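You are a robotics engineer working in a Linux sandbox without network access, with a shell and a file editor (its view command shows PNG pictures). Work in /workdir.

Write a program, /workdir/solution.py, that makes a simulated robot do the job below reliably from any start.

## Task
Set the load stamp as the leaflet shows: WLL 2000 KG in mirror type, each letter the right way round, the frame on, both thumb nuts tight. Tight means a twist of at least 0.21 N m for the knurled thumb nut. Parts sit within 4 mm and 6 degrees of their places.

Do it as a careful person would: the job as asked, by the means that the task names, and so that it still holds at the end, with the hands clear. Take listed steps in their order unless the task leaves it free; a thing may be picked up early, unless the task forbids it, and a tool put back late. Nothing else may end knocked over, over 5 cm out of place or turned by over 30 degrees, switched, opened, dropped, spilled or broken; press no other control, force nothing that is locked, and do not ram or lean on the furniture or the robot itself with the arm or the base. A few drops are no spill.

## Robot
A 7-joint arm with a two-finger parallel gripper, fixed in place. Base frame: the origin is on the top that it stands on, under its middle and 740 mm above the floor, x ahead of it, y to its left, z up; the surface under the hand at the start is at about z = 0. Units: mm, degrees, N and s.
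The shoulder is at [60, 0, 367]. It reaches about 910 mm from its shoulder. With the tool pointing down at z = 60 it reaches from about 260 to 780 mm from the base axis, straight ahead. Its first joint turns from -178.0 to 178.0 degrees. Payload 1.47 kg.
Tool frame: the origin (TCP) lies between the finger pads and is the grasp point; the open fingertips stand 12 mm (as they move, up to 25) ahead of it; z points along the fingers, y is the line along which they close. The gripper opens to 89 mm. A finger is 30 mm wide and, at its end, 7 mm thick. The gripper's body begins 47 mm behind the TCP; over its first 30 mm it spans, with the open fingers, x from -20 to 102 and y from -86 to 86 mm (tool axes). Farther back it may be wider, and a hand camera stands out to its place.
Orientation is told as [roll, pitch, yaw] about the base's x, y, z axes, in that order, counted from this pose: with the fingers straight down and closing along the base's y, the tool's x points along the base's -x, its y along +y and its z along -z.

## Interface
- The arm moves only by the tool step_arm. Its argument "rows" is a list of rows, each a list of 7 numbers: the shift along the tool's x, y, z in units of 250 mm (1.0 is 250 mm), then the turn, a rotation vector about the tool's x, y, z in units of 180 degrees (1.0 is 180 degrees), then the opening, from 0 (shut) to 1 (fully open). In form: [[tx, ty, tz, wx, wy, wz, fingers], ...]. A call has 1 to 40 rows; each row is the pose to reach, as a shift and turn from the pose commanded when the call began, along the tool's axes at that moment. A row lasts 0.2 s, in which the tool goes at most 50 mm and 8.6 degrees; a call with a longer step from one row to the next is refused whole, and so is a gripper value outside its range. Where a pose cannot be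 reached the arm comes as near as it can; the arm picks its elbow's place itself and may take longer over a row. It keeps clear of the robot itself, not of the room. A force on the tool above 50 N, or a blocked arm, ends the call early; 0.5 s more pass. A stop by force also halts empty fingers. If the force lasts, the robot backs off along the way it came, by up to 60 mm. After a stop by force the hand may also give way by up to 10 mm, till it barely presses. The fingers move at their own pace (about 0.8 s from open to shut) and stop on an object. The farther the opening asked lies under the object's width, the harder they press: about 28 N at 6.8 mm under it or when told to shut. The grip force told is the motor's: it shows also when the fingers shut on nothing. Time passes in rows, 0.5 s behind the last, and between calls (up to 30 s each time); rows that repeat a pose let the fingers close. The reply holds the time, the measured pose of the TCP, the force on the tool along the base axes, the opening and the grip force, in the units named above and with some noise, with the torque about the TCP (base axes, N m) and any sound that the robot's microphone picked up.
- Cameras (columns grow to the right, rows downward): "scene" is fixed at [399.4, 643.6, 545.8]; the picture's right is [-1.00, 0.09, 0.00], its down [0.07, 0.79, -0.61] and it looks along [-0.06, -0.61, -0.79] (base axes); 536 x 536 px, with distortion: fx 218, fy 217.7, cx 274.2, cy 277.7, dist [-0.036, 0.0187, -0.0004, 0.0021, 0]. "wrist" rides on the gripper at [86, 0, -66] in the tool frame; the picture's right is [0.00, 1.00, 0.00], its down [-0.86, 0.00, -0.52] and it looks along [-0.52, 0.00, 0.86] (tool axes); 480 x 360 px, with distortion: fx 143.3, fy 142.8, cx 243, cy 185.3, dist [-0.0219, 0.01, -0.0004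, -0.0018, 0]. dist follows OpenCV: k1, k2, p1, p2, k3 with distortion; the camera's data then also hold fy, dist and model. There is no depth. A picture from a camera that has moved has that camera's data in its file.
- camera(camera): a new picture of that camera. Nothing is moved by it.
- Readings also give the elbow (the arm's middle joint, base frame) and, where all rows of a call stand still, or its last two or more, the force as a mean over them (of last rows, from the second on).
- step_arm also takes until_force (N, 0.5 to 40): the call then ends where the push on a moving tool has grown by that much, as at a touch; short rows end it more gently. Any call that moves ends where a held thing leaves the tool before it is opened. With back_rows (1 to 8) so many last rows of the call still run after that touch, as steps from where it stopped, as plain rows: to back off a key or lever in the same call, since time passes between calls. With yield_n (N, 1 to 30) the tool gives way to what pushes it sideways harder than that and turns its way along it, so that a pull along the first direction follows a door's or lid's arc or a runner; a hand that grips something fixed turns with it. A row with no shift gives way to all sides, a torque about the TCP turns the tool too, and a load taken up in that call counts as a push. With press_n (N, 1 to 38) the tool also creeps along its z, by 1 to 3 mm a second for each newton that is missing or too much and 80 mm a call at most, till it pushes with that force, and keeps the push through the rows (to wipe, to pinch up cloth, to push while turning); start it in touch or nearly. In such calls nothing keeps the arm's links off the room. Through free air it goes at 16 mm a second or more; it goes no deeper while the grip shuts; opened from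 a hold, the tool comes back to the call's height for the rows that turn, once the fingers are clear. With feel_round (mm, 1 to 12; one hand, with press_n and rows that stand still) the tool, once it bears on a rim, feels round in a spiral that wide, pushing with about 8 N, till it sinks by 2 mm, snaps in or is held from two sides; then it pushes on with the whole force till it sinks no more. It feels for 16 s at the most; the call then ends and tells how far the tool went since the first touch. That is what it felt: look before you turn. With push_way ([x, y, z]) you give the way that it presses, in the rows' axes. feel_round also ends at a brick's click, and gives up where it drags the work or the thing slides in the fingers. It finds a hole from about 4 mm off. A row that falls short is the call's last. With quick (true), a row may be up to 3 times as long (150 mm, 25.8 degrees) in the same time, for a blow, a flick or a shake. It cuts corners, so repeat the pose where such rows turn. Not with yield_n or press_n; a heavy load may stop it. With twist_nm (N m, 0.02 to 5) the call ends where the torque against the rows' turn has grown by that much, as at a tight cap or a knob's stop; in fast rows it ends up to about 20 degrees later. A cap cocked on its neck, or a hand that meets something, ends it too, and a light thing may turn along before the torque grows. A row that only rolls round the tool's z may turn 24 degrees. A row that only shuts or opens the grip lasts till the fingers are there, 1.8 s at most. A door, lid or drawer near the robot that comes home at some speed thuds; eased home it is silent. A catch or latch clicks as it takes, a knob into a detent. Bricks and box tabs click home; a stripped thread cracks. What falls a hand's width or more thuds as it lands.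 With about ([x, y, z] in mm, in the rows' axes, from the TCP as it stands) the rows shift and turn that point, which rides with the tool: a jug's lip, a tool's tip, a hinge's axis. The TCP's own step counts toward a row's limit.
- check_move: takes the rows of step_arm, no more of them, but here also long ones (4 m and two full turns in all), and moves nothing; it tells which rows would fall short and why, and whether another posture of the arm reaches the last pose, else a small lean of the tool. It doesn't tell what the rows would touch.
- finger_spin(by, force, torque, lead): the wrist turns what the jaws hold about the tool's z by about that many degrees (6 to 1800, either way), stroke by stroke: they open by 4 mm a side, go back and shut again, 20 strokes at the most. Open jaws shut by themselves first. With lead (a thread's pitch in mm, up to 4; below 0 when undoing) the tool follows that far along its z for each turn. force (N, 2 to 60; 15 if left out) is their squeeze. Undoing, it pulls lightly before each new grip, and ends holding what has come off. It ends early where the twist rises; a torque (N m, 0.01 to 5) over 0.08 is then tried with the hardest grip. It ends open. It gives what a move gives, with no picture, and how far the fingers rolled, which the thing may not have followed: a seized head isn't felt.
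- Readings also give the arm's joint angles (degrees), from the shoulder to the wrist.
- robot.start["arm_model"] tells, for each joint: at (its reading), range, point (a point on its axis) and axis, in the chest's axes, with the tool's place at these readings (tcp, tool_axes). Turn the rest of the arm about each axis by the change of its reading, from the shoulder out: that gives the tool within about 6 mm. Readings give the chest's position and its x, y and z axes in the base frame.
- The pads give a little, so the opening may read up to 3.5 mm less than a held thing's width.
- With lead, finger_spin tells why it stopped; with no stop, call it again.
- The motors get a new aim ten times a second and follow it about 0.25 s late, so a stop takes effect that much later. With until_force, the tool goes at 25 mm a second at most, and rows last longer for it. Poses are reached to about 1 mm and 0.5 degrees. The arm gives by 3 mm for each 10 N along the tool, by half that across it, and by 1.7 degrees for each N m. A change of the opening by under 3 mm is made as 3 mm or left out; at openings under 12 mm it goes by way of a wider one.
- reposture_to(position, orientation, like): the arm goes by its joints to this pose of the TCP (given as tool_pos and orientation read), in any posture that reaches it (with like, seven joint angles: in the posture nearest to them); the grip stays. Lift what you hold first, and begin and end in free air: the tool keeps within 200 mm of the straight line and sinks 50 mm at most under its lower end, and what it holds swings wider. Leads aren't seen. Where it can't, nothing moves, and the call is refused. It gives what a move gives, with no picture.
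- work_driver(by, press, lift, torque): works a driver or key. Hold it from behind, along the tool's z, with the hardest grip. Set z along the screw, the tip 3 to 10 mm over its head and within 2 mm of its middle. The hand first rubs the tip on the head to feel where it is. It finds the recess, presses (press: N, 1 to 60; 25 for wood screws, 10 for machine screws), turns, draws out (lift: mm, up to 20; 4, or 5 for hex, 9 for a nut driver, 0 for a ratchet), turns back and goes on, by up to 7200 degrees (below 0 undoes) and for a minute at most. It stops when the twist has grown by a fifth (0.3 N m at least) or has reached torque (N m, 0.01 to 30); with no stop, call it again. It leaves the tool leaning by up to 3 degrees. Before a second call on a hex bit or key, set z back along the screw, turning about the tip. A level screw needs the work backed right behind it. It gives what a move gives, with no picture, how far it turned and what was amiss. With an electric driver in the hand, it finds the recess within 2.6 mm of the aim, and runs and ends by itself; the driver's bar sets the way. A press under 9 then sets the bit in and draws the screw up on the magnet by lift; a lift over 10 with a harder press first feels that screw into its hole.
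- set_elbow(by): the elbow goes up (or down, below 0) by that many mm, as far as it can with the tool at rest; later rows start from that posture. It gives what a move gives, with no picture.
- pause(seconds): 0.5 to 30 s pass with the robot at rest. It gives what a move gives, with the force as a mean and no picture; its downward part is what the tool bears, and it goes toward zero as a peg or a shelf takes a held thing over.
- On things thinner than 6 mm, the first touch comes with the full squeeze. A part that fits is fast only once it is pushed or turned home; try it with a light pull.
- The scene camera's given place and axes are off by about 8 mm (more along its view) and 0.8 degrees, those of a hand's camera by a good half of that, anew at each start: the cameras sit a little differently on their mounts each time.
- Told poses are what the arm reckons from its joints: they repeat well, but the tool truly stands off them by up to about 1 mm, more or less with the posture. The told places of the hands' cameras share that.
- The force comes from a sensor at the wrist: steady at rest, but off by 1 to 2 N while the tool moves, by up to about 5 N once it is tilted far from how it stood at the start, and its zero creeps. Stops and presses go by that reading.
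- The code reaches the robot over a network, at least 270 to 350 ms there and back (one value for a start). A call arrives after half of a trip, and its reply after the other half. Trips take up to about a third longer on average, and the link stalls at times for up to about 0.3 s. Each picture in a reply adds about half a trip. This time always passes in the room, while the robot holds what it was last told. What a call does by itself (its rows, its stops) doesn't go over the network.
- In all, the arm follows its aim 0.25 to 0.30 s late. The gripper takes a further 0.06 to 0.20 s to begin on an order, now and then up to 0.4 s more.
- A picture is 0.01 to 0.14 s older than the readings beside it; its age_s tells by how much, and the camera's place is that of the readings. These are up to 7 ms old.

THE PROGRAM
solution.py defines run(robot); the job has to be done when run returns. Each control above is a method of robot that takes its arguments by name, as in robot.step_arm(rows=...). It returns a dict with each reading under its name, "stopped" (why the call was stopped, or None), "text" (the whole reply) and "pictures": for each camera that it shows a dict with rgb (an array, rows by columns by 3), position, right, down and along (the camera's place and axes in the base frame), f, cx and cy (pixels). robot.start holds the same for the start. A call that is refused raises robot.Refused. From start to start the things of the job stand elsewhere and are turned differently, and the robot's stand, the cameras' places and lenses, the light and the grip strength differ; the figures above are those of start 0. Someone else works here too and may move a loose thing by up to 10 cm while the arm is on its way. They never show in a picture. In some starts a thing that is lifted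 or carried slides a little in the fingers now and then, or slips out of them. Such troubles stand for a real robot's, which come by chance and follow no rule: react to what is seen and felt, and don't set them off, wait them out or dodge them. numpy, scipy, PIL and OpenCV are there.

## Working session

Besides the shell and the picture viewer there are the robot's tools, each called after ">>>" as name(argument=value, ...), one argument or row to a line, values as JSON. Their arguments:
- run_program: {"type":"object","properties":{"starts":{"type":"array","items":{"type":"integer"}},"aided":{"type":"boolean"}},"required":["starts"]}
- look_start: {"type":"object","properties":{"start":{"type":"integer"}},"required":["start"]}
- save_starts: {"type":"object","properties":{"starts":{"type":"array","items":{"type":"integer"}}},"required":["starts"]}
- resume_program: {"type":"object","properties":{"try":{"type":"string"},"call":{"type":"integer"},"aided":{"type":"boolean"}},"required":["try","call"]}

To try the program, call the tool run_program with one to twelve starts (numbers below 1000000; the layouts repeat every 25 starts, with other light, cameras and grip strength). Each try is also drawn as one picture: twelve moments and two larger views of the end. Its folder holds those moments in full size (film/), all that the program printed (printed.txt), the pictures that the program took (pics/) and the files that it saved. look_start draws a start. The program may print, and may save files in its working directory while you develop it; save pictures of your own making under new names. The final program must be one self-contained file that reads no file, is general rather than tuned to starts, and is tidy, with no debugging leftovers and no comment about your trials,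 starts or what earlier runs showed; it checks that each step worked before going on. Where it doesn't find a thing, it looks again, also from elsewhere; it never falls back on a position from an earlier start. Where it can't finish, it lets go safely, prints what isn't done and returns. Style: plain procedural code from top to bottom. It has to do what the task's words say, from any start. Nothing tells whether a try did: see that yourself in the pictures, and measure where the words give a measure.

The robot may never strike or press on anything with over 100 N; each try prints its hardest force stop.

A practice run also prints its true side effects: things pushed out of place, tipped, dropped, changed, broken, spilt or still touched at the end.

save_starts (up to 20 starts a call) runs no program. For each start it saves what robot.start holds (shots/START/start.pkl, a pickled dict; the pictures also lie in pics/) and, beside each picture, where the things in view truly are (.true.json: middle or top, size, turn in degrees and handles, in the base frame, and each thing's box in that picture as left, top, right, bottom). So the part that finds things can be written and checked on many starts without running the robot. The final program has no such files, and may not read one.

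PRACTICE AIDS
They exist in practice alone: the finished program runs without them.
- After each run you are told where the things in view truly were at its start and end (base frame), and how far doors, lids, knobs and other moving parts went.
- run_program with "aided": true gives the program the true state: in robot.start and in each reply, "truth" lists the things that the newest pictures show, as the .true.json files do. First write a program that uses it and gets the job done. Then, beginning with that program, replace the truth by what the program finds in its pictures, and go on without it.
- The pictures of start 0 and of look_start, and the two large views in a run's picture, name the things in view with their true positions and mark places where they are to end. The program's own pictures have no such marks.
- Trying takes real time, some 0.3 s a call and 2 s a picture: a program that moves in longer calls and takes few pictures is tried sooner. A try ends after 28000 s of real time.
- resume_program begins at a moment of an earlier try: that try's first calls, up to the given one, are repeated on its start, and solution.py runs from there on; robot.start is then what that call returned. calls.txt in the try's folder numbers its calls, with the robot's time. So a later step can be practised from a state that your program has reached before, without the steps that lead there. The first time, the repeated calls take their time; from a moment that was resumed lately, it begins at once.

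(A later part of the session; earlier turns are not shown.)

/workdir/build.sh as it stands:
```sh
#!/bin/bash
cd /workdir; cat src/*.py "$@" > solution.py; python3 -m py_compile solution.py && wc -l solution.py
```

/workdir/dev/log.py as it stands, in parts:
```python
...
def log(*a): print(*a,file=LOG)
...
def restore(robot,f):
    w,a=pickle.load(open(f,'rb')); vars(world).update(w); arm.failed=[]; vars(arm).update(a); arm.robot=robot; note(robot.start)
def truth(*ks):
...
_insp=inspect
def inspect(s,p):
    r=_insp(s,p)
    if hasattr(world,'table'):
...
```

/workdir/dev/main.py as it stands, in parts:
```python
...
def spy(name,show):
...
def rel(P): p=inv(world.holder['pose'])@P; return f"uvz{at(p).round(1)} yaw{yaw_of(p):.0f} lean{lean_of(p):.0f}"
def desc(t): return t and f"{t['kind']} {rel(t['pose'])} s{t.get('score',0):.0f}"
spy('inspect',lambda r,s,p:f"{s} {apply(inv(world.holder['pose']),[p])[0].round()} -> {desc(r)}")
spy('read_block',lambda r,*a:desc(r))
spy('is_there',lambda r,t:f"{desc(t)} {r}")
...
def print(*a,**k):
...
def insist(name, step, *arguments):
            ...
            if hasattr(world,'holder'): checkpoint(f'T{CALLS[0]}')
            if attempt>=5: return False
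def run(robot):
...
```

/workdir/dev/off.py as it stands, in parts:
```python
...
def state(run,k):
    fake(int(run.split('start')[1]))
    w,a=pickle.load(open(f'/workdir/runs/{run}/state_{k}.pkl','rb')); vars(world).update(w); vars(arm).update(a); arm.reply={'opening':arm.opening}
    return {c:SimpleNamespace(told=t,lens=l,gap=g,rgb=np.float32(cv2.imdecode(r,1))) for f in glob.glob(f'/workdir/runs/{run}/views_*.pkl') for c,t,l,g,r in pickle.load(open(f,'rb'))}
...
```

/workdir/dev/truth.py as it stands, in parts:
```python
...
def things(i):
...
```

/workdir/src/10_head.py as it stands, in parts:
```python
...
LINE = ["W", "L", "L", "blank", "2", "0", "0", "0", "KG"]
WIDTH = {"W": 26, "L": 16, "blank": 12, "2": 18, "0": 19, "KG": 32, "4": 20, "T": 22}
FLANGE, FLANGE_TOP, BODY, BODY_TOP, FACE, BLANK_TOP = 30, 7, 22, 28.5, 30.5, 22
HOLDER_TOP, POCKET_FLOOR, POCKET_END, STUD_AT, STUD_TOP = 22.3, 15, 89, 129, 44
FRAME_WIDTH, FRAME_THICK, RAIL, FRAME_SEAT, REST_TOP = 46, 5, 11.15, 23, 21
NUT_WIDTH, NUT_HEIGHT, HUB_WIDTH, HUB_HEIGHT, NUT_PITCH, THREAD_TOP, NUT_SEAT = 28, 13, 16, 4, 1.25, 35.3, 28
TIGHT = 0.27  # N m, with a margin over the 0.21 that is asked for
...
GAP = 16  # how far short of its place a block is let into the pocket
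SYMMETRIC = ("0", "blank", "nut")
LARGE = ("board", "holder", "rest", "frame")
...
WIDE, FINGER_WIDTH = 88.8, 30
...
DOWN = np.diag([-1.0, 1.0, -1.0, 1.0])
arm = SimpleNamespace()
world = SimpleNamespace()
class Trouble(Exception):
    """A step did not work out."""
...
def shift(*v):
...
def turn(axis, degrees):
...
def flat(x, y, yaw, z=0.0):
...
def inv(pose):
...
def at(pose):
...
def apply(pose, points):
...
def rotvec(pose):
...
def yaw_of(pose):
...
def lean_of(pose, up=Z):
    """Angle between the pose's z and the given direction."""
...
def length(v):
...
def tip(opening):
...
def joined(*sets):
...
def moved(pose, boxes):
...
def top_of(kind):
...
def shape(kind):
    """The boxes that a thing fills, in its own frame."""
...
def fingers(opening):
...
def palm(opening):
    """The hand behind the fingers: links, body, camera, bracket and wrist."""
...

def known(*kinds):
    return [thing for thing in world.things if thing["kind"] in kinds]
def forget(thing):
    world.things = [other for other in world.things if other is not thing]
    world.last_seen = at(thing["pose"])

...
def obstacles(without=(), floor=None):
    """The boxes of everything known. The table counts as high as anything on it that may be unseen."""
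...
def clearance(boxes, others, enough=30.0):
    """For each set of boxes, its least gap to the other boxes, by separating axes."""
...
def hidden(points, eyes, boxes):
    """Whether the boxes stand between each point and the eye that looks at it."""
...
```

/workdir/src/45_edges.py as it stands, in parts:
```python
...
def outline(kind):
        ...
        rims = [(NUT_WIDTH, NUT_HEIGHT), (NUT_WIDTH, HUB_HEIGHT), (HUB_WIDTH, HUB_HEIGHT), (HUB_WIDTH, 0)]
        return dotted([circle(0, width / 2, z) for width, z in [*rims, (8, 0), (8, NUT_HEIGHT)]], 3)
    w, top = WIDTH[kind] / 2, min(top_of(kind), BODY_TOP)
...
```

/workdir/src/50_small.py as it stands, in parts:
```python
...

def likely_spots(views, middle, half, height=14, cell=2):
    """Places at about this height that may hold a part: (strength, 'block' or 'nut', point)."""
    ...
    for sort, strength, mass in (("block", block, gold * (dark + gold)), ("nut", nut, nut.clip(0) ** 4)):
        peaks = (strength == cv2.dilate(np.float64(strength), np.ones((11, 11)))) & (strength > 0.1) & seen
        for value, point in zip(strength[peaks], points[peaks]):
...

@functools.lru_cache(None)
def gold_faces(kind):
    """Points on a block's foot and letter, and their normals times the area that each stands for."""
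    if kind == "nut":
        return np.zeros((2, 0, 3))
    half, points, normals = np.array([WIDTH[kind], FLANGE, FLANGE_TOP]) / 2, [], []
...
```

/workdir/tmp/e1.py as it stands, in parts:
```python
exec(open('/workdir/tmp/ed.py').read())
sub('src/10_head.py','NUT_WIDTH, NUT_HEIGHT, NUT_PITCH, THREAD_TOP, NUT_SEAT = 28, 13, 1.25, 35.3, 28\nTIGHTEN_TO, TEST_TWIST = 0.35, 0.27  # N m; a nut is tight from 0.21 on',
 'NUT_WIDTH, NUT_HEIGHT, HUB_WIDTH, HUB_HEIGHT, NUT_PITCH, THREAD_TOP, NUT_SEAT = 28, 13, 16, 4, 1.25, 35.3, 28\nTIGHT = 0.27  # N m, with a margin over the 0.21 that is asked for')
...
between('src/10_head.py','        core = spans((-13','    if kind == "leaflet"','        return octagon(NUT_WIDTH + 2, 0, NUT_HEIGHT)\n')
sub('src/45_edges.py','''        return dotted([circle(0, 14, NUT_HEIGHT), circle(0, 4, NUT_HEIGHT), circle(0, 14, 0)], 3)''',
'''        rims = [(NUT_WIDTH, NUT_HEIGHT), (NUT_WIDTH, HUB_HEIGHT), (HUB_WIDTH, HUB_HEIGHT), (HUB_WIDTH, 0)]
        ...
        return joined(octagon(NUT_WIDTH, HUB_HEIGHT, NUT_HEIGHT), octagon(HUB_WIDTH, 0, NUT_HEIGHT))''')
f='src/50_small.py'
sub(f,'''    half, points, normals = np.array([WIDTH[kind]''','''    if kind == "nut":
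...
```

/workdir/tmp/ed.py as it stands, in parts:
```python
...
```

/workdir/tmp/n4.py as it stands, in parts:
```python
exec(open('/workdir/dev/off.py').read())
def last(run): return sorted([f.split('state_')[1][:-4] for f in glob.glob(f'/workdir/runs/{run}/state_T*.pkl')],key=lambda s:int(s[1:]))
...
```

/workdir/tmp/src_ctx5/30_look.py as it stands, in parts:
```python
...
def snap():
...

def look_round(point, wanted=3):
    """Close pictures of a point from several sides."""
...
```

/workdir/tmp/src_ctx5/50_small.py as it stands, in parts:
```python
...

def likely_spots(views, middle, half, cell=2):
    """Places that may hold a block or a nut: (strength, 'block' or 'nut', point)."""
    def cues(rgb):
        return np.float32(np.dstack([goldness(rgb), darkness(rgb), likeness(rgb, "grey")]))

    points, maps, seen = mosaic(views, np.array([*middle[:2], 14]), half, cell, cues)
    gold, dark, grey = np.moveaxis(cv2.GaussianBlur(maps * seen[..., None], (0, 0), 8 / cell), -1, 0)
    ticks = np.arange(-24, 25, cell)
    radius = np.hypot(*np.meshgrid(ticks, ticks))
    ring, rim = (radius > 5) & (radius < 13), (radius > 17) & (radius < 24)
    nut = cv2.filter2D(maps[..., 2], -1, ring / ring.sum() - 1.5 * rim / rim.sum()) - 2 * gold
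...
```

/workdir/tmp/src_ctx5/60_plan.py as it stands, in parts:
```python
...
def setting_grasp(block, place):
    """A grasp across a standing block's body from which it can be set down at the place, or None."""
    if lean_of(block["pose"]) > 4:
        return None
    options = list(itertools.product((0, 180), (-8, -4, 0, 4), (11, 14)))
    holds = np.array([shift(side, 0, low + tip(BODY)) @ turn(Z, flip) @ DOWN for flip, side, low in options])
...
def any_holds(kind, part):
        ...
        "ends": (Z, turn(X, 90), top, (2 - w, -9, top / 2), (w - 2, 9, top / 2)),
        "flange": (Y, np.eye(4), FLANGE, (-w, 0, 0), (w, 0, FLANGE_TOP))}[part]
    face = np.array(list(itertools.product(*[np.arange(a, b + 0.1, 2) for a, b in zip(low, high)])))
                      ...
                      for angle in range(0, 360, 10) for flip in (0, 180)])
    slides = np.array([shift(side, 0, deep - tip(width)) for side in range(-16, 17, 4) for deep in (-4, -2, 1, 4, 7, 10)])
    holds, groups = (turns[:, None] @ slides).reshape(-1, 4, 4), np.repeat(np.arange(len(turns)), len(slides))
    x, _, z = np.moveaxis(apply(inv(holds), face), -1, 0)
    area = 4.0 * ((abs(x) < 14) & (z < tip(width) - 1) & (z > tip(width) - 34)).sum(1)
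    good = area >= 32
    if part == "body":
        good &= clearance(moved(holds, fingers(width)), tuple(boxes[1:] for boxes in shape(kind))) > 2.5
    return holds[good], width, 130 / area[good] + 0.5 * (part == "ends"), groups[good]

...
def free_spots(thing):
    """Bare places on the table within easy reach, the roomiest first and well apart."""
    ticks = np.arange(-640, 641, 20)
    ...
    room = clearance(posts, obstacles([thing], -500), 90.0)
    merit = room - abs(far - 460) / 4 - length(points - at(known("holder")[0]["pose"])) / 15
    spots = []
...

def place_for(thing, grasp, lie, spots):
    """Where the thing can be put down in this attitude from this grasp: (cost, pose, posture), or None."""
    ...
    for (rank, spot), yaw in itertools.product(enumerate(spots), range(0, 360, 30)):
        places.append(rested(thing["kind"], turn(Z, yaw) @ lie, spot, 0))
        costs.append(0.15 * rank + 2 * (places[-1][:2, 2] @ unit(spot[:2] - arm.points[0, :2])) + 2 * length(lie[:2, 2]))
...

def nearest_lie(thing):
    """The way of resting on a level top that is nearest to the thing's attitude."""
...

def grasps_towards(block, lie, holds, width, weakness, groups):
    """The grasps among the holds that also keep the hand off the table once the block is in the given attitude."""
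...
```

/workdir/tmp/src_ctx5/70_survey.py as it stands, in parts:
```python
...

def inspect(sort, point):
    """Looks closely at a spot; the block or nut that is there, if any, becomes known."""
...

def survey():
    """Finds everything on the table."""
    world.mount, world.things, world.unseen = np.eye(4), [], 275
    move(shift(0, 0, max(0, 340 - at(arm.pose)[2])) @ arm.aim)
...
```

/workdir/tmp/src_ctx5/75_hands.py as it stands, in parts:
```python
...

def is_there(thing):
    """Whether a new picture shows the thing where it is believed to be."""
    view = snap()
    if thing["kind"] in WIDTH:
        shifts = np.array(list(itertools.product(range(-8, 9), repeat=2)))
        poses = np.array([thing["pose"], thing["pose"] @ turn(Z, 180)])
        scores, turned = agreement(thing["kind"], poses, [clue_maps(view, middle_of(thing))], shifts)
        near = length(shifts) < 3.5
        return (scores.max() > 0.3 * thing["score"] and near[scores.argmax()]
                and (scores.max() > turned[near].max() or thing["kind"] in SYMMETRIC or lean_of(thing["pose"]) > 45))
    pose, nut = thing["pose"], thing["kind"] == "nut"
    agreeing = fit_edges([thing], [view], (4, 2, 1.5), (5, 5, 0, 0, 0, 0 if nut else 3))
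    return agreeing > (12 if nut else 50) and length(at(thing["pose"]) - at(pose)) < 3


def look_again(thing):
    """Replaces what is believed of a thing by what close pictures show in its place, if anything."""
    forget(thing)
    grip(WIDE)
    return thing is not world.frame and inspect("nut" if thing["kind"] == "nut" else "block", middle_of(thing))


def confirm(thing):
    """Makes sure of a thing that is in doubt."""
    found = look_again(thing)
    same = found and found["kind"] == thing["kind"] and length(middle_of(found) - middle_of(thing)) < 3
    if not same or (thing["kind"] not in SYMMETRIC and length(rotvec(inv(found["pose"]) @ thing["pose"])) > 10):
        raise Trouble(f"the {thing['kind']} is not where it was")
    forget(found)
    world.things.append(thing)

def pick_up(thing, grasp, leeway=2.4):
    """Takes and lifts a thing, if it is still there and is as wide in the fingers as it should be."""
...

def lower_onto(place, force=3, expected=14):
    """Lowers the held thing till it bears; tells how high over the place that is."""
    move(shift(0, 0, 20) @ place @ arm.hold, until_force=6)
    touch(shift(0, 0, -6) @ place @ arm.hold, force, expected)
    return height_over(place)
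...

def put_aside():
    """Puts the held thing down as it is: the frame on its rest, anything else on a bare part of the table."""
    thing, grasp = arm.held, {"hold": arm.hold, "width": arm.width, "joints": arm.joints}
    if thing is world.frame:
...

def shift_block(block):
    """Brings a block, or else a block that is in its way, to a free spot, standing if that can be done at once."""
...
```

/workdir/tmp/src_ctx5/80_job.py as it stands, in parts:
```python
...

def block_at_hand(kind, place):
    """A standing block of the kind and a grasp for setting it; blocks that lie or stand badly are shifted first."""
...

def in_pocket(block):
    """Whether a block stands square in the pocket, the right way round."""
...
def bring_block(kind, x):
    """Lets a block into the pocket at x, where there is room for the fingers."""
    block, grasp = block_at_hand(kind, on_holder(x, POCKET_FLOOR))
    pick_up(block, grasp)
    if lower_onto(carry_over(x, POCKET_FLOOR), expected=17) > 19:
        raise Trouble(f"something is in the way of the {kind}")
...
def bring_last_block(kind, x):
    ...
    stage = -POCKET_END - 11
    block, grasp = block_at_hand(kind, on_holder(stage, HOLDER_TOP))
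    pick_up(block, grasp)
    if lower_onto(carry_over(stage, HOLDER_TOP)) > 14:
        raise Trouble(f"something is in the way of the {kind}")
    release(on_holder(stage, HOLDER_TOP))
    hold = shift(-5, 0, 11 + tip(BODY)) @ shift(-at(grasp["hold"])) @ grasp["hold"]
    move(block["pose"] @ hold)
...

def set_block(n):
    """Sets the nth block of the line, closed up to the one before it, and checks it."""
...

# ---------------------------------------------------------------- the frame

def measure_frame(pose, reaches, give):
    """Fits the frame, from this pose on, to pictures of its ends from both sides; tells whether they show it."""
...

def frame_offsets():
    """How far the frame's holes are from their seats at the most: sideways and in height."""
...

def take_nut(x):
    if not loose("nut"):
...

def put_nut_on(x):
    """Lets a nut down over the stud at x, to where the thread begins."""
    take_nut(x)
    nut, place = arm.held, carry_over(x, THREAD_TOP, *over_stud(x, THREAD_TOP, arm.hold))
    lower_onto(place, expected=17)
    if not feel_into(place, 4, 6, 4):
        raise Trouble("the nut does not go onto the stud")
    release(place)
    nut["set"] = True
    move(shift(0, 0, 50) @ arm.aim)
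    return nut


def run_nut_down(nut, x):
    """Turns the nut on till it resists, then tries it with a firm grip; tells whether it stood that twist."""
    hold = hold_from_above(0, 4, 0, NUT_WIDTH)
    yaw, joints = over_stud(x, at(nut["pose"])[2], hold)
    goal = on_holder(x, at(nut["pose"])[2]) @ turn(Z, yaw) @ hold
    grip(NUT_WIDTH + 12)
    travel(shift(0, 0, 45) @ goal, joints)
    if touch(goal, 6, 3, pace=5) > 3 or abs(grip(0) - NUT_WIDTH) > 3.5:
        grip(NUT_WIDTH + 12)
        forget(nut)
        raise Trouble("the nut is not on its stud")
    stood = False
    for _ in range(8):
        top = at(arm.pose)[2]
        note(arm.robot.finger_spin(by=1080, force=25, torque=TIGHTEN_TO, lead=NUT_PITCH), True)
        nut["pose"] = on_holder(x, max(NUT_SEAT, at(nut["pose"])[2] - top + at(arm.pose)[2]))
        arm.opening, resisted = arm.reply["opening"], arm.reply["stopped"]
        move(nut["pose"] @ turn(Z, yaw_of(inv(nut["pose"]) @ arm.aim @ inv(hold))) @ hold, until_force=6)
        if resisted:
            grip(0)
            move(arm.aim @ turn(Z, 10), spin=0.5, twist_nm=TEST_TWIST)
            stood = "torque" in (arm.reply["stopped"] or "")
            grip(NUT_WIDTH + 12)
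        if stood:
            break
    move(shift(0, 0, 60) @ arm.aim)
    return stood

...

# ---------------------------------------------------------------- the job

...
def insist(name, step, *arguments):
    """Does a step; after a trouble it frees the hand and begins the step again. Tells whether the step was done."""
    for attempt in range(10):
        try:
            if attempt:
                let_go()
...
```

```bash
cd /workdir && cat > tmp/e2.py <<'E'
exec(open('/workdir/tmp/ed.py').read())
f='src/50_small.py'
between(f,'def likely_spots(','        peaks = (strength','''def likely_spots(views, middle, half, cell=2):
    """Places round a point, at about its height, that may hold a part: (strength, 'block' or 'nut', point)."""
    points, maps, seen = mosaic(views, middle, half, cell, lambda rgb: np.dstack([goldness(rgb), darkness(rgb)]))
    gold, dark = np.moveaxis(cv2.GaussianBlur(maps * seen[..., None], (0, 0), 8 / cell), -1, 0)
    edges = edge_maps(mosaic(views, middle, half, cell)[1], cell)
    nut = 0.8 * roundness(edges, NUT_WIDTH / 2 / cell) + 0.4 * roundness(edges, STUD_WIDTH / 2 / cell) - gold - 0.2
    block = np.minimum(gold * 4, 1) * np.minimum(0.3 + dark * 4, 1) + gold / 2
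    spots = []
    for sort, strength, mass in (("block", block, gold * (dark + gold)), ("nut", nut, nut.clip(0) ** 4)):
''')
sub('src/10_head.py','HOLDER_TOP, POCKET_FLOOR, POCKET_END, STUD_AT, STUD_TOP = 22.3, 15, 89, 129, 44','HOLDER_TOP, POCKET_FLOOR, POCKET_END, STUD_AT, STUD_TOP, STUD_WIDTH = 22.3, 15, 89, 129, 44, 8')
sub('src/45_edges.py','[*rims, (8, 0), (8, NUT_HEIGHT)]','[*rims, (STUD_WIDTH, 0), (STUD_WIDTH, NUT_HEIGHT)]')
sub('src/10_head.py','''    world.last_seen = at(thing["pose"])''','''    world.line = [block for block in world.line if block is not thing]
    world.last_seen = at(thing["pose"])''')
sub('src/10_head.py','''def known(*kinds):''','''def sort_of(kind):
    return "block" if kind in WIDTH else kind


def known(*kinds):''')
sub('src/10_head.py','''SYMMETRIC = ("0", "blank", "nut")''','''KINDS = {"block": tuple(WIDTH), "nut": ("nut",)}
SYMMETRIC = ("0", "blank", "nut", "frame")''')
between('src/30_look.py','def look_round(',None,'''def look_round(point):
    """Close pictures of a point from three sides, which are others each time."""
    world.rounds += 1
    outward = np.degrees(np.arctan2(*(point - arm.points[0])[1::-1])) + 20 * (world.rounds % 3 - 1)
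    parts, views = obstacles(known(*LARGE), -9), []
    for angle, out, up in ((60, 60, 115), (180, 60, 115), (300, 60, 115), (135, 115, 130), (225, 115, 130), (0, 60, 115),
                           (90, 100, 150), (270, 100, 150), (180, 140, 160), (0, 120, 150), (0, 0, 130)):
        eye = point + at(turn(Z, outward + angle) @ shift(out, 0, up))
        if len(views) < 3 and not hidden(point, eye, parts):
            views += look(point, eye)
    return views
''')
f='src/70_survey.py'
between(f,'def inspect(sort','def survey','''def same(one, other):
    """Whether two findings are of one thing in one pose."""
    between = inv(one["pose"]) @ other["pose"]
    turned = lean_of(between) if one["kind"] in SYMMETRIC else length(rotvec(between))
    return one["kind"] == other["kind"] and length(middle_of(one) - middle_of(other)) < 3 and turned < 10


def inspect(sort, point, expected=None):
    """Looks closely at a spot; the block or nut that is there, if any, becomes known."""
    point = np.array([*point[:2], ground_at(point) + 12])
    views = look_round(point)
    if not views:
        return None
    part = read_part(views, point, KINDS[sort])
    if length((middle_of(part) - point)[:2]) > 9:
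        part = best_first([part, read_part(views, middle_of(part), KINDS[sort])])[0]
    least = (38 if part["kind"] in ("blank", "nut") else 65) * (0.5 if expected and same(part, expected) else 1)
    if part["score"] < least or not is_free(middle_of(part), LARGE, 2):
        return None
    world.things.append(part)
    return part


def loose(kind):
    """The known parts of a kind that are not in their place yet; a block that doesn't stand may be of any kind."""
    standing = [part for part in known(kind) if not part.get("set") and lean_of(part["pose"]) < 45]
    others = [part for part in known(*KINDS[sort_of(kind)]) if lean_of(part["pose"]) > 6]
    return best_first(standing) or sorted(others, key=lambda part: part["kind"] != kind)


def take_stock(views, middle, half, wanted=None, height=14):
    """Inspects the clear spots in the views that nothing explains, and faint ones till a wanted kind is found."""
    spots = likely_spots(views, np.array([*middle[:2], height]), half)
    clear = [spot for spot in spots if spot[0] > 0.22 and is_free(spot[2], ["board"], 1)]
    faint = [spot for spot in spots if spot[1] == sort_of(wanted)
             and not any(spot is other for other in clear) and is_free(spot[2], LARGE, 6)]
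    faint = sorted(faint, key=lambda spot: length(spot[2] - world.last_seen) / 200 - spot[0])[:6]
    while clear or (faint and not loose(wanted)):
        clear.sort(key=lambda spot: length(spot[2] - at(arm.pose)))
        _, sort, point = (clear or faint).pop(0)
        if is_free([*point[:2], ground_at(point) + 8], LARGE, 3):
            inspect(sort, point)


def search(kind):
    """Looks for a part unless one is known: round the place where something was lost, then everywhere, then afresh."""
    if not loose(kind):
        grip(WIDE)
        near = [(-70, -70), (70, -70), (70, 70), (-70, 70)]
        take_stock(look_down(shift(world.last_seen[:2], 0), near, 230), world.last_seen, 200, kind)
    if not loose(kind):
        take_stock(sweep(), at(world.holder["pose"]), 600, kind)
    if not loose(kind):
        measure_holder()
        world.things = [thing for thing in world.things if thing.get("set") or thing["kind"] not in (*WIDTH, "nut")]
        take_stock(sweep(60), at(world.holder["pose"]), 600, kind, 22)
    if not loose(kind):
        raise Trouble(f"no {kind} is to be found")


''')
sub(f,'world.mount, world.things, world.unseen = np.eye(4), [], 275','world.mount, world.things, world.line, world.rounds, world.unseen = np.eye(4), [], [], 0, 275')

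f='src/60_plan.py'
sub(f,'''    if lean_of(block["pose"]) > 4:
        return None
    options = list(itertools.product((0, 180), (-8''','''    options = list(itertools.product((0, 180), (-8''')
sub(f,'''@functools.lru_cache(None)
def any_holds(kind, part):
    """All holds on a block's sides, body, ends or flange: the holds, their width, their weakness and their groups."""
    w, top = WIDTH[kind] / 2, top_of(kind)
''','''def nut_grasp(nut):
    """A grasp from above across the head of a nut that stands on its hub, or None."""
    options = list(itertools.product(range(0, 360, 20), (0, -20, 20), (0, -4, 4), (2.5, 6)))
    holds = np.array([turn(Z, yaw) @ hold_from_above(side, low, tilt, NUT_WIDTH) for yaw, tilt, side, low in options])
    costs = np.array([abs(tilt) / 10 + abs(side) / 4 + low / 5 for _, tilt, side, low in options])
    return next(iter(best_grasps(nut, holds, NUT_WIDTH, costs, np.arange(len(holds)) // 6)), None)


@functools.lru_cache(None)
def any_holds(kind, where, spin=0):
    """All holds across one pair of a part's faces: the holds, their width, their weakness and their groups."""
    w, top = WIDTH.get(kind, NUT_WIDTH) / 2, top_of(kind)
''')
sub(f,'''(w, 0, FLANGE_TOP))}[part]''','''(w, 0, FLANGE_TOP)),
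        "knurl": (Y, np.eye(4), NUT_WIDTH, (-2, 0, HUB_HEIGHT + 0.5), (2, 0, top))}[where]''')
sub(f,'if part == "body":','if where == "body":')
sub(f,'return holds[good], width, 130 / area[good] + 0.5 * (part == "ends")','return turn(Z, spin) @ holds[good], width, 130 / area[good] + 0.5 * (where == "ends")')
between(f,'def nearest_lie(','def grasps_towards','''def spun(kind, attitudes):
    """The attitudes, and those that differ from them only by a turn that leaves the part's shape as it is."""
    return [attitude @ turn(Z, spin) for attitude in attitudes for spin in range(0, 360, 20 if kind == "nut" else 180)]


def nearest_lie(part):
    """The way of resting on a level top that is nearest to the part's attitude."""
    choices = spun(part["kind"], lies(part["kind"]))
    return max(choices, key=lambda lie: lie[2, :3] @ part["pose"][2, :3] - 1e-6 * length(rotvec(lie)))


''')
between(f,'def grasps_towards',None,'''def grasps_towards(part, lie, holds, width, weakness, groups):
    """The grasps among the holds that also keep the hand off the table once the part is in the given attitude."""
    ends = rested(part["kind"], lie, Z, 0) @ holds
    good = (lean_of(part["pose"] @ holds, -Z) < 76) & (lean_of(ends, -Z) < 76) & (abs(ends[:, 2, 1]) < 0.3)
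    good[good] = clearance(moved(ends[good], joined(fingers(width), palm(width + 12))), shape("table")) > 1.5
    return best_grasps(part, holds[good], width, (weakness + (lean_of(ends, -Z) / 50) ** 2)[good], groups[good])


def plan_shift(part):
    """A grasp and a place that bring a part nearer to standing free: (grasp, pose, posture), or None."""
    kind, spots = part["kind"], free_spots(part)
    if kind == "nut":
        square = [any_holds(kind, "knurl", spin) for spin in range(0, 180, 20)]
    else:
        square = [any_holds(kind, where) for where in ("sides", "body", "ends", "flange")]
    square = [holds for holds in square if abs((part["pose"] @ holds[0][0])[2, 1]) < (0.2 if kind == "nut" else 0.5)]
    skew = [askew(part, *holds, angle) for holds in square for angle in (-40, -20, 20, 40)]
    stages = [([np.eye(4)], square), ([nearest_lie(part)], square), ([nearest_lie(part)], skew)]
    if lean_of(part["pose"]) > 130:
        stages[0] = (spun(kind, lies(kind)[1:-1]), square)
    for targets, choices in stages:
        options = [(grasp, lie) for lie in targets for holds in choices for grasp in grasps_towards(part, lie, *holds)]
        plans = []
        for grasp, lie in sorted(options, key=lambda option: option[0]["cost"]):
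            place = place_for(part, grasp, lie, spots)
            plans += [(grasp["cost"] + place[0], grasp, *place[1:])] if place else []
            if len(plans) == 3:
                break
        if plans:
            return min(plans, key=lambda plan: plan[0])[1:]
    return None
''')

f='src/75_hands.py'
between(f,'def is_there(','def pick_up','''def is_there(thing):
    """Whether a new picture shows the thing where it is believed to be."""
    view, pose = snap(), thing["pose"]
    if thing is world.frame:
        return fit_edges([thing], [view], (4, 2, 1.5), (5, 5, 0, 0, 0, 3)) > 50 and length(at(thing["pose"]) - at(pose)) < 3
    shifts = np.array(list(itertools.product(range(-8, 9), repeat=2)))
    scores, turned = agreement(thing["kind"], np.array([pose, pose @ turn(Z, 180)]), [clue_maps(view, middle_of(thing))], shifts)
    near = length(shifts) < 3.5
    return (scores.max() > max(25, 0.3 * thing["score"]) and near[scores.argmax()]
            and (scores.max() > turned[near].max() or thing["kind"] in SYMMETRIC or lean_of(pose) > 45))


def look_again(thing):
    """Replaces what is believed of a thing by what close pictures show in its place, if anything."""
    forget(thing)
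    grip(WIDE)
    return find_frame() if thing is world.frame else inspect(sort_of(thing["kind"]), middle_of(thing), thing)


def confirm(thing):
    """Makes sure of a thing that is in doubt."""
    believed, found = dict(thing), look_again(thing)
    if not (found and same(found, believed)):
        raise Trouble(f"the {thing['kind']} is not where it was")
    forget(found)
    world.things.append(thing)


''')
between(f,'def shift_block',None,'''def shift_part(part):
    """Brings a part, or else one that is in its way, to a free spot, standing if that can be done at once."""
    others = [other for other in known(*LINE, "nut") if not other.get("set") and length(at(other["pose"]) - at(part["pose"])) < 80]
    for thing in [part] + [other for other in others if other is not part]:
        plan = plan_shift(thing)
        if plan:
            pick_up(thing, plan[0], 20)
            put_down(*plan[1:])
            return True
    return False


def take_part(kind, grasp_for):
    """Picks up a standing part of the kind; one that lies, leans or stands badly is shifted first."""
    for _ in range(8):
        search(kind)
        options = [(part, lean_of(part["pose"]) < 4 and grasp_for(part)) for part in loose(kind)]
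        part, grasp = min(options, key=lambda option: option[1]["cost"] if option[1] else np.inf)
        if (grasp and grasp["cost"] < 9) or not any(shift_part(part) for part, _ in options):
            break
    if not grasp:
        raise Trouble(f"the fingers cannot get at the {kind}")
    pick_up(part, grasp)
    return part
''')

f='src/80_job.py'
between(f,'def block_at_hand','def in_pocket','')
sub(f,'''    block, grasp = block_at_hand(kind, on_holder(x, POCKET_FLOOR))
    pick_up(block, grasp)
''','''    block = take_part(kind, lambda block: setting_grasp(block, on_holder(x, POCKET_FLOOR)))
''')
sub(f,'''    block, grasp = block_at_hand(kind, on_holder(stage, HOLDER_TOP))
    pick_up(block, grasp)
''','''    block = take_part(kind, lambda block: setting_grasp(block, on_holder(stage, HOLDER_TOP)))
''')
sub(f,'shift(-at(grasp["hold"])) @ grasp["hold"]','shift(-at(arm.hold)) @ arm.hold')
between(f,'def set_block(n)','# ---------------------------------------------------------------- the frame','''def add_block(n):
    """Adds the nth block to the line, closed up to the one before it, and checks it."""
    kind, x, last = LINE[n], slot(n), n == len(LINE) - 1
    search(kind)
    block = next(filter(in_pocket, loose(kind)), None) or (bring_last_block(kind, x) if last else bring_block(kind, x - GAP))
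    closed = last or push_home(block, x)
    block["pose"] = on_holder(x, POCKET_FLOOR)
    grip(WIDE)
    if not (closed and (kind == "blank" or is_there(block))):
        confirm(block)
    block["set"] = True
    world.line.append(block)


def set_block(n):
    """Sets the line up to its nth block. After repeated troubles, the block before it is looked at and set anew."""
    if world.attempt % 4 == 3 and world.line:
        look_again(world.line[-1])
    for k in range(len(world.line), n + 1):
        add_block(k)


''')
between(f,'def measure_frame(','def frame_offsets','''def measure_frame(pose, reaches, give, rolls=(0,)):
    """Fits the frame, from this pose on, to pictures of its ends from both sides; tells whether they show it."""
    views = [view for x, y in ((-80, -70), (-80, 70), (80, 70), (80, -70))
             for view in look(at(pose @ shift(x, 0, 0)), at(pose @ shift(x, y, 0)) + 150 * Z)]
    fits = [{"kind": "frame", "pose": pose @ turn(X, roll)} for roll in rolls]
    for fit in fits:
        fit["score"] = fit_edges([fit], views, reaches, give)
    world.frame.update(best_first(fits)[0])
    return world.frame["score"] > 150


def find_frame():
    """Finds the frame, however it lies: first round the place where it was, then in a wider ring."""
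    frame, views = world.frame, []
    around = shift(at(frame["pose"])[:2], 0)
    for spots in ([(0, 0)], [(-170, -170), (170, -170), (170, 170), (-170, 170)]):
        views += look_down(around, spots, 330)
        pose, share = match_patches("frame", views, at(around), 300, REST_TOP, range(0, 180, 3))
        if share > 0.3 and measure_frame(shift(0, 0, 16) @ pose, (20, 14, 10, 6, 4, 2, 1.5), (9, 9, 12, 4, 4, 5), range(-60, 61, 20)):
            sunk = -apply(frame["pose"], oblong(146, FRAME_WIDTH / 2, 0))[:, 2].min()
            frame["pose"] = shift(0, 0, max(0, sunk)) @ frame["pose"]
            world.things.append(frame)
            return frame
    raise Trouble("the frame is not to be found")


''')
sub(f,'''            put_aside()
            find_frame()
''','''            put_aside()
''')
between(f,'def take_nut(x)','# ---------------------------------------------------------------- the job','''def put_nut_on(x):
    """Lets a nut down over the stud at x, to where the thread begins."""
    nut = take_part("nut", nut_grasp)
    place = carry_over(x, THREAD_TOP, *over_stud(x, THREAD_TOP, arm.hold))
    lower_onto(place, expected=17)
    if not feel_into(place, 4, 6, 4):
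        raise Trouble("the nut does not go onto the stud")
    release(place)
    move(shift(0, 0, 50) @ arm.aim)
    return nut


def come_over_nut(x, hold, opening):
    """Brings the open hand over the stud at x; tells the tool's pose for this hold on a nut that is down."""
    yaw, joints = over_stud(x, NUT_SEAT, hold)
    goal = on_holder(x, NUT_SEAT) @ turn(Z, yaw) @ hold
    grip(opening)
    travel(shift(0, 0, 45) @ goal, joints)
    return goal


def stands_twist(idle):
    """Turns the gripped nut slowly; tells whether the twist, counted from the idle reading, rose to tight."""
    move(arm.aim @ turn(Z, 15), spin=0.5, twist_nm=max(0.05, TIGHT + idle - arm.reply["torque"][2]))
    return "torque" in (arm.reply["stopped"] or "")


def run_nut_down(nut, x):
    """Turns the nut on till it resists, then tries it with a firm grip; tells whether it stood that twist."""
    goal = come_over_nut(x, hold_from_above(0, HUB_HEIGHT, 0, NUT_WIDTH), NUT_WIDTH + 12)
    resisted = stood = False
    for _ in range(10):
        blocked = touch(flat(*at(goal)[:2], yaw_of(arm.aim @ DOWN), at(goal)[2]) @ DOWN, 6, 3, pace=5) > 3
        idle = arm.reply["torque"][2]
        gripped = not blocked and abs(grip(0) - NUT_WIDTH) < 3.5
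        stood = gripped and resisted and stands_twist(idle)
        if gripped and not stood:
            resisted = note(arm.robot.finger_spin(by=720, force=25, torque=TIGHT, lead=NUT_PITCH), True)["stopped"]
        grip(NUT_WIDTH + 12)
        if stood or not gripped:
            break
    move(shift(0, 0, 45) @ arm.aim)
    if not gripped:
        forget(nut)
    return stood


def nut_is_down(x):
    """Whether the fingertips, on both sides of the stud, feel the nut's head as low as it sits on the frame."""
    opening = STUD_WIDTH + 7
    goal = come_over_nut(x, hold_from_above(0, NUT_HEIGHT, 0, opening), opening)
    height = touch(shift(0, 0, -6) @ goal, 4, 8) - 6
    move(shift(0, 0, 45) @ goal)
    return abs(height) < 2.5


def fasten(x):
    """Puts a nut on the stud at x, unless one is there, and tightens it."""
    def on_stud(nut):
        return length((at(nut["pose"]) - at(on_holder(x, 0)))[:2]) < 6 and lean_of(nut["pose"]) < 15

    if not any(map(on_stud, known("nut"))):
        search("nut")
    nut = next(filter(on_stud, known("nut")), None) or put_nut_on(x)
    nut["set"] = True
    grip(WIDE)
    measure_holder()
    if not run_nut_down(nut, x):
        raise Trouble("the nut does not come tight")
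    if not nut_is_down(x):
        raise Trouble("the nut is not down on the frame")


''')
sub(f,'''    for attempt in range(10):
        try:
            if attempt:''','''    for world.attempt in range(12):
        try:
            if world.attempt:''')
f='dev/main.py'
sub(f,'for attempt in range(10):\n','for attempt in range(10):\n        world.attempt=attempt\n')
sub(f,'attempt>=5','attempt>=6')
f='dev/log.py'
sub(f,"def inspect(s,p):\n    r=_insp(s,p)","def inspect(s,p,e=None):\n    r=_insp(s,p,e)")
sub(f,"lambda r,s,p:","lambda r,s,p,e=None:")
sub(f,"spy('read_block'","spy('read_part'")
sub(f,"vars(world).update(w); arm.failed=[]","world.rounds=0; world.line=[t for t in w['things'] if t.get('set') and t['kind'] in WIDTH]; vars(world).update(w); arm.failed=[]")
sub('dev/off.py',"vars(world).update(w); vars(arm)","world.rounds=0; world.line=[t for t in w['things'] if t.get('set') and t['kind'] in WIDTH]; vars(world).update(w); vars(arm)")
E
python3 tmp/e2.py && ./build.sh dev/log.py dev/chaos.py dev/main.py && cat > tmp/n5.py <<'E'
exec(open('/workdir/dev/off.py').read())
def last(run): return sorted([f.split('state_')[1][:-4] for f in glob.glob(f'/workdir/runs/{run}/state_T*.pkl')],key=lambda s:int(s[1:]))
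for run,p,uv,after in (('025_start16',(643,-257,16),False,-6),('025_start11',(172.2,30.3,13),True,-3),('025_start18',(53.8,-129.5,12),True,-6)):
    L=last(run); V=state(run,L[after]); arm.held=None; world.things=[t for t in world.things if t['kind']!='nut' or t.get('set')]
    p=apply(world.holder['pose'],[p])[0] if uv else np.array(p,float)
    vs=[V[c] for c in {'025_start11':(855,859,863),'025_start18':(707,711,715)}.get(run,(853,784,991))]
    b=read_part(vs,np.r_[p[:2]+[4,-5],ground_at(p)+12],['nut']); world.things.append(b)
    for k in range(4):
        if lean_of(b['pose'])<4: print('  upright',nut_grasp(b)['cost']); break
        t0=time.time(); r=plan_shift(b)
        print(desc(b),'->',r and f"w{r[0]['width']:.0f} cost{r[0]['cost']:.1f} tilt{lean_of(b['pose']@r[0]['hold'],-Z):.0f} to {rel(r[1])} tilt{lean_of(r[1]@r[0]['hold'],-Z):.0f}",round(time.time()-t0))
        if not r: break
        b['pose']=r[1]
run='025_start14'; L=last(run); V=state(run,L[2]); c=int(L[2][1:]); cs=[k for k in sorted(V) if k<=c][-7:-3]; print(cs)
P=world.frame['pose']; pose=flat(*at(P)[:2],yaw_of(P),16)
for roll in range(-60,61,20):
    fit={"kind":"frame","pose":pose@turn(X,roll)}; print(roll,fit_edges([fit],[V[k] for k in cs],(20,14,10,6,4,2,1.5),(9,9,12,4,4,5)),desc(fit))
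E
python3 tmp/n5.py
```

```text
Traceback (most recent call last):
  File "/workdir/tmp/e2.py", line 375, in <module>
    sub(f,"lambda r,s,p:","lambda r,s,p,e=None:")
    ~~~^^^^^^^^^^^^^^^^^^^^^^^^^^^^^^^^^^^^^^^^^^
  File "<string>", line 2, in sub
AssertionError: ('/workdir/dev/log.py', 'lambda r,s,p:')
python3.13: can't open file '/workdir/tmp/n5.py': [Errno 2] No such file or directory
```

```bash
cd /workdir && grep -n "lambda r,s,p" dev/log.py | cut -c1-80; python3 - <<'E'
exec(open('/workdir/tmp/ed.py').read())
f='dev/log.py'
s=open(f).read()
import re
print(re.findall(r"spy\('inspect'.{30}",s), 'e=None' in s)
E
```

```text
[] True
```

```bash
cd /workdir && python3 - <<'E'
exec(open('/workdir/tmp/ed.py').read())
f='dev/main.py'
sub(f,"lambda r,s,p:","lambda r,s,p,e=None:")
sub(f,"spy('read_block'","spy('read_part'")
sub('dev/log.py',"vars(world).update(w); arm.failed=[]","world.rounds=0; world.line=[t for t in w['things'] if t.get('set') and t['kind'] in WIDTH]; vars(world).update(w); arm.failed=[]")
sub('dev/off.py',"vars(world).update(w); vars(arm)","world.rounds=0; world.line=[t for t in w['things'] if t.get('set') and t['kind'] in WIDTH]; vars(world).update(w); vars(arm)")
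E
./build.sh dev/log.py dev/chaos.py dev/main.py; cat > tmp/n5.py <<'E'
exec(open('/workdir/dev/off.py').read())
def last(run): return sorted([f.split('state_')[1][:-4] for f in glob.glob(f'/workdir/runs/{run}/state_T*.pkl')],key=lambda s:int(s[1:]))
for run,p,uv,after in (('025_start16',(643,-257,16),False,-6),('025_start11',(172.2,30.3,13),True,-3),('025_start18',(53.8,-129.5,12),True,-6)):
    L=last(run); V=state(run,L[after]); arm.held=None; world.things=[t for t in world.things if t['kind']!='nut' or t.get('set')]
    p=apply(world.holder['pose'],[p])[0] if uv else np.array(p,float)
    vs=[V[c] for c in {'025_start11':(855,859,863),'025_start18':(707,711,715)}.get(run,(853,784,991))]
    b=read_part(vs,np.r_[p[:2]+[4,-5],ground_at(p)+12],['nut']); world.things.append(b)
    for k in range(4):
        if lean_of(b['pose'])<4: print('  upright',nut_grasp(b)['cost']); break
        t0=time.time(); r=plan_shift(b)
        print(desc(b),'->',r and f"w{r[0]['width']:.0f} cost{r[0]['cost']:.1f} tilt{lean_of(b['pose']@r[0]['hold'],-Z):.0f} to {rel(r[1])} tilt{lean_of(r[1]@r[0]['hold'],-Z):.0f}",round(time.time()-t0))
        if not r: break
        b['pose']=r[1]
run='025_start14'; L=last(run); V=state(run,L[2]); c=int(L[2][1:]); cs=[k for k in sorted(V) if k<=c][-7:-3]; print(cs)
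P=world.frame['pose']; pose=flat(*at(P)[:2],yaw_of(P),16)
for roll in range(-60,61,20):
    fit={"kind":"frame","pose":pose@turn(X,roll)}; print(roll,fit_edges([fit],[V[k] for k in cs],(20,14,10,6,4,2,1.5),(9,9,12,4,4,5)),desc(fit))
E
python3 tmp/n5.py
```

```text
1893 solution.py
nut uvz[-191.3  -26.9   22. ] yaw60 lean180 s70 -> w28 cost4.3 tilt0 to uvz[-99.3 110.3  13. ] yaw58 lean180 tilt0 2
nut uvz[-99.3 110.3  13. ] yaw58 lean180 s70 -> w28 cost4.3 tilt0 to uvz[-99.3 110.3  13. ] yaw58 lean180 tilt0 2
nut uvz[-99.3 110.3  13. ] yaw58 lean180 s70 -> w28 cost4.3 tilt0 to uvz[-99.3 110.3  13. ] yaw58 lean180 tilt0 2
nut uvz[-99.3 110.3  13. ] yaw58 lean180 s70 -> w28 cost4.3 tilt0 to uvz[-99.3 110.3  13. ] yaw58 lean180 tilt0 2
nut uvz[168.6  29.7  18.2] yaw-90 lean151 s70 -> w28 cost5.3 tilt29 to uvz[-179.3 -177.6   13. ] yaw-34 lean180 tilt0 1
nut uvz[-179.3 -177.6   13. ] yaw-34 lean180 s70 -> w28 cost4.4 tilt0 to uvz[-179.3 -177.6   13. ] yaw-34 lean180 tilt0 2
nut uvz[-179.3 -177.6   13. ] yaw-34 lean180 s70 -> w28 cost4.4 tilt0 to uvz[-179.3 -177.6   13. ] yaw-34 lean180 tilt0 2
nut uvz[-179.3 -177.6   13. ] yaw-34 lean180 s70 -> w28 cost4.4 tilt0 to uvz[-179.3 -177.6   13. ] yaw-34 lean180 tilt0 2
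nut uvz[  54.3 -126.9   17.6] yaw64 lean155 s82 -> w28 cost5.3 tilt5 to uvz[108.2 133.1  13. ] yaw75 lean180 tilt20 1
nut uvz[108.2 133.1  13. ] yaw75 lean180 s82 -> w28 cost4.4 tilt0 to uvz[108.2 133.1  13. ] yaw75 lean180 tilt0 2
nut uvz[108.2 133.1  13. ] yaw75 lean180 s82 -> w28 cost4.4 tilt0 to uvz[108.2 133.1  13. ] yaw75 lean180 tilt0 2
nut uvz[108.2 133.1  13. ] yaw75 lean180 s82 -> w28 cost4.4 tilt0 to uvz[108.2 133.1  13. ] yaw75 lean180 tilt0 2
[556, 558, 560, 562]
-60 107 frame uvz[ -29.8 -161.1   17.7] yaw178 lean59 s0
-40 108 frame uvz[ -29.7 -161.1   17.7] yaw178 lean59 s0
-20 369 frame uvz[ -30.1 -158.5    9.4] yaw178 lean25 s0
0 368 frame uvz[ -30.1 -158.5    9.4] yaw178 lean25 s0
20 369 frame uvz[ -30.1 -158.5    9.4] yaw178 lean25 s0
40 369 frame uvz[ -30.1 -158.5    9.4] yaw178 lean25 s0
60 368 frame uvz[ -30.1 -158.5    9.4] yaw178 lean25 s0
```

```bash
cd /workdir && python3 - <<'E'
exec(open('/workdir/tmp/ed.py').read())
f='src/60_plan.py'
sub(f,'''    slides = np.array([shift(side, 0, deep - tip(width)) for side in range(-16, 17, 4) for deep in (-4, -2, 1, 4, 7, 10)])
''','''    sides, depths = (range(-14, 15, 2), (0, 1, 2, 4, 7)) if kind == "nut" else (range(-16, 17, 4), (-4, -2, 1, 4, 7, 10))
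    slides = np.array([shift(side, 0, deep - tip(width)) for side in sides for deep in depths])
''')
sub(f,'good = area >= 32','good = area >= min(32, 1.6 * len(face))')
sub('src/80_job.py','range(-60, 61, 20)','(0, -50, 50)')
E
sed -i '/^run=.025_start14/,$d' tmp/n5.py; sed -i 's/cost{r\[0\]\[.cost.\]:.1f}/cost{r[0]["cost"]:.1f} {apply(inv(r[0]["hold"]),[(0,0,8.5)])[0].round(1)}/' tmp/n5.py; python3 tmp/n5.py
```

```text
nut uvz[-191.3  -26.9   22. ] yaw60 lean180 s70 -> w28 cost8.2 [-13.8  -0.   23. ] tilt70 to uvz[-105.5  108.3   13.9] yaw108 lean90 tilt20 3
nut uvz[-105.5  108.3   13.9] yaw108 lean90 s70 -> w28 cost6.9 [-10.2   0.   23.1] tilt20 to uvz[-17.3 -97.7   0. ] yaw-162 lean0 tilt70 0
  upright 1.399310378319801
nut uvz[168.6  29.7  18.2] yaw-90 lean151 s70 -> w28 cost5.8 [-13.8   0.   21. ] tilt61 to uvz[-185.6 -176.1   13.7] yaw-104 lean90 tilt0 1
nut uvz[-185.6 -176.1   13.7] yaw-104 lean90 s70 -> w28 cost7.0 [-10.2   0.   23.1] tilt20 to uvz[-179.3 -177.6    0. ] yaw-164 lean0 tilt70 0
  upright 1.4267683364506767
nut uvz[  54.3 -126.9   17.6] yaw64 lean155 s82 -> w28 cost5.3 [-11.9  -0.   23.8] tilt5 to uvz[108.2 133.1  13. ] yaw75 lean180 tilt20 1
nut uvz[108.2 133.1  13. ] yaw75 lean180 s82 -> w28 cost4.4 [ 0.   0.  23.8] tilt0 to uvz[108.2 133.1  13. ] yaw75 lean180 tilt0 4
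nut uvz[108.2 133.1  13. ] yaw75 lean180 s82 -> w28 cost4.4 [ 0.   0.  23.8] tilt0 to uvz[108.2 133.1  13. ] yaw75 lean180 tilt0 4
nut uvz[108.2 133.1  13. ] yaw75 lean180 s82 -> w28 cost4.4 [ 0.   0.  23.8] tilt0 to uvz[108.2 133.1  13. ] yaw75 lean180 tilt0 4
```

```bash
cd /workdir && python3 - <<'E'
exec(open('/workdir/tmp/ed.py').read())
f='src/60_plan.py'
sub(f,'''    spots = []
    for k in np.argsort(-merit):''','''    merit -= sum(100 * (length(points - used) < 70) for used in world.used[-3:])
    spots = []
    for k in np.argsort(-merit):''')
sub(f,'the roomiest first and well apart."""','the roomiest first, well apart and not just used."""')
sub(f,'at(known("holder")[0]["pose"])','at(world.holder["pose"])')
sub(f,'places.append(rested(thing["kind"], turn(Z, yaw) @ lie, spot, 0))','places.append(let_go_at(thing["kind"], turn(Z, yaw) @ lie, spot))')
sub(f,'ends = rested(part["kind"], lie, Z, 0) @ holds','ends = let_go_at(part["kind"], lie, Z) @ holds')
sub(f,'def place_for(','''def let_go_at(kind, lie, spot):
    """How low a part must come over the table. A nut may have a little way left when the fingers meet the table."""
    return rested(kind, lie, spot, 5 if kind == "nut" else 0)


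def place_for(''')
sub(f,'range(-14, 15, 2), (0, 1, 2, 4, 7)','range(-12, 13, 2), (-1, 0, 1, 2, 4, 7)')
sub('src/70_survey.py','world.mount, world.things, world.line, world.rounds, world.unseen = np.eye(4), [], [], 0, 275','world.mount, world.rounds, world.unseen = np.eye(4), 0, 275\n    world.things, world.line, world.used = [], [], []')
f='src/75_hands.py'
sub(f,'touch(shift(0, 0, -6) @ place @ arm.hold, force, expected)','touch(shift(0, 0, -8) @ place @ arm.hold, 3, 8 + expected)')
sub(f,'def lower_onto(place, force=3, expected=14)','def lower_onto(place, expected=8)')
sub(f,'''    release(place)
    move(*way_in''','''    release(place)
    world.used.append(at(place))
    move(*way_in''')
sub('src/80_job.py','expected=17','expected=11',2)
for f in('dev/log.py','dev/off.py'): sub(f,'world.rounds=0;','world.rounds=0; world.used=[];')
E
sed -i "s/b\['pose'\]=r\[1\]/b['pose']=shift(0,0,-5)@r[1]; world.used.append(at(r[1]))/" tmp/n5.py; python3 tmp/n5.py
```

```text
nut uvz[-191.3  -26.9   22. ] yaw60 lean180 s70 -> w28 cost9.1 [-2.1 -0.  24.8] tilt20 to uvz[387.1 -66.5  18.9] yaw138 lean90 tilt70 3
nut uvz[387.1 -66.5  13.9] yaw138 lean90 s70 -> w28 cost2.9 [ 8.2  0.  21. ] tilt10 to uvz[-105.5  108.3   18.9] yaw108 lean90 tilt10 1
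nut uvz[-105.5  108.3   13.9] yaw108 lean90 s70 -> w28 cost5.6 [-4.2  0.  21.1] tilt20 to uvz[-17.3 -97.7   5. ] yaw-102 lean0 tilt70 0
  upright 1.3993103783198002
nut uvz[168.6  29.7  18.2] yaw-90 lean151 s70 -> w28 cost9.4 [-0.1  0.  24.8] tilt10 to uvz[-129.3  -96.1   18.7] yaw-44 lean90 tilt70 1
nut uvz[-129.3  -96.1   13.7] yaw-44 lean90 s70 -> w28 cost2.7 [ 4.2  0.  21. ] tilt10 to uvz[-185.6 -176.1   18.7] yaw-104 lean90 tilt10 1
nut uvz[-185.6 -176.1   13.7] yaw-104 lean90 s70 -> w28 cost5.6 [-4.2  0.  21.1] tilt20 to uvz[236.  200.1   5. ] yaw136 lean0 tilt70 0
  upright 1.4654762319364867
nut uvz[  54.3 -126.9   17.6] yaw64 lean155 s82 -> w28 cost4.5 [-11.9  -0.   20.8] tilt5 to uvz[108.2 133.1  18. ] yaw75 lean180 tilt20 2
nut uvz[108.2 133.1  13. ] yaw75 lean180 s82 -> w28 cost4.4 [ 6.   0.  23.8] tilt0 to uvz[-111.   113.9   18. ] yaw105 lean180 tilt0 7
nut uvz[-111.   113.9   13. ] yaw105 lean180 s82 -> w28 cost4.3 [ 6.   0.  23.8] tilt0 to uvz[51.9 88.  18. ] yaw105 lean180 tilt0 7
nut uvz[51.9 88.  13. ] yaw105 lean180 s82 -> w28 cost4.4 [ 8.   0.  23.8] tilt0 to uvz[-95.4 -65.4  18. ] yaw135 lean180 tilt0 8
```

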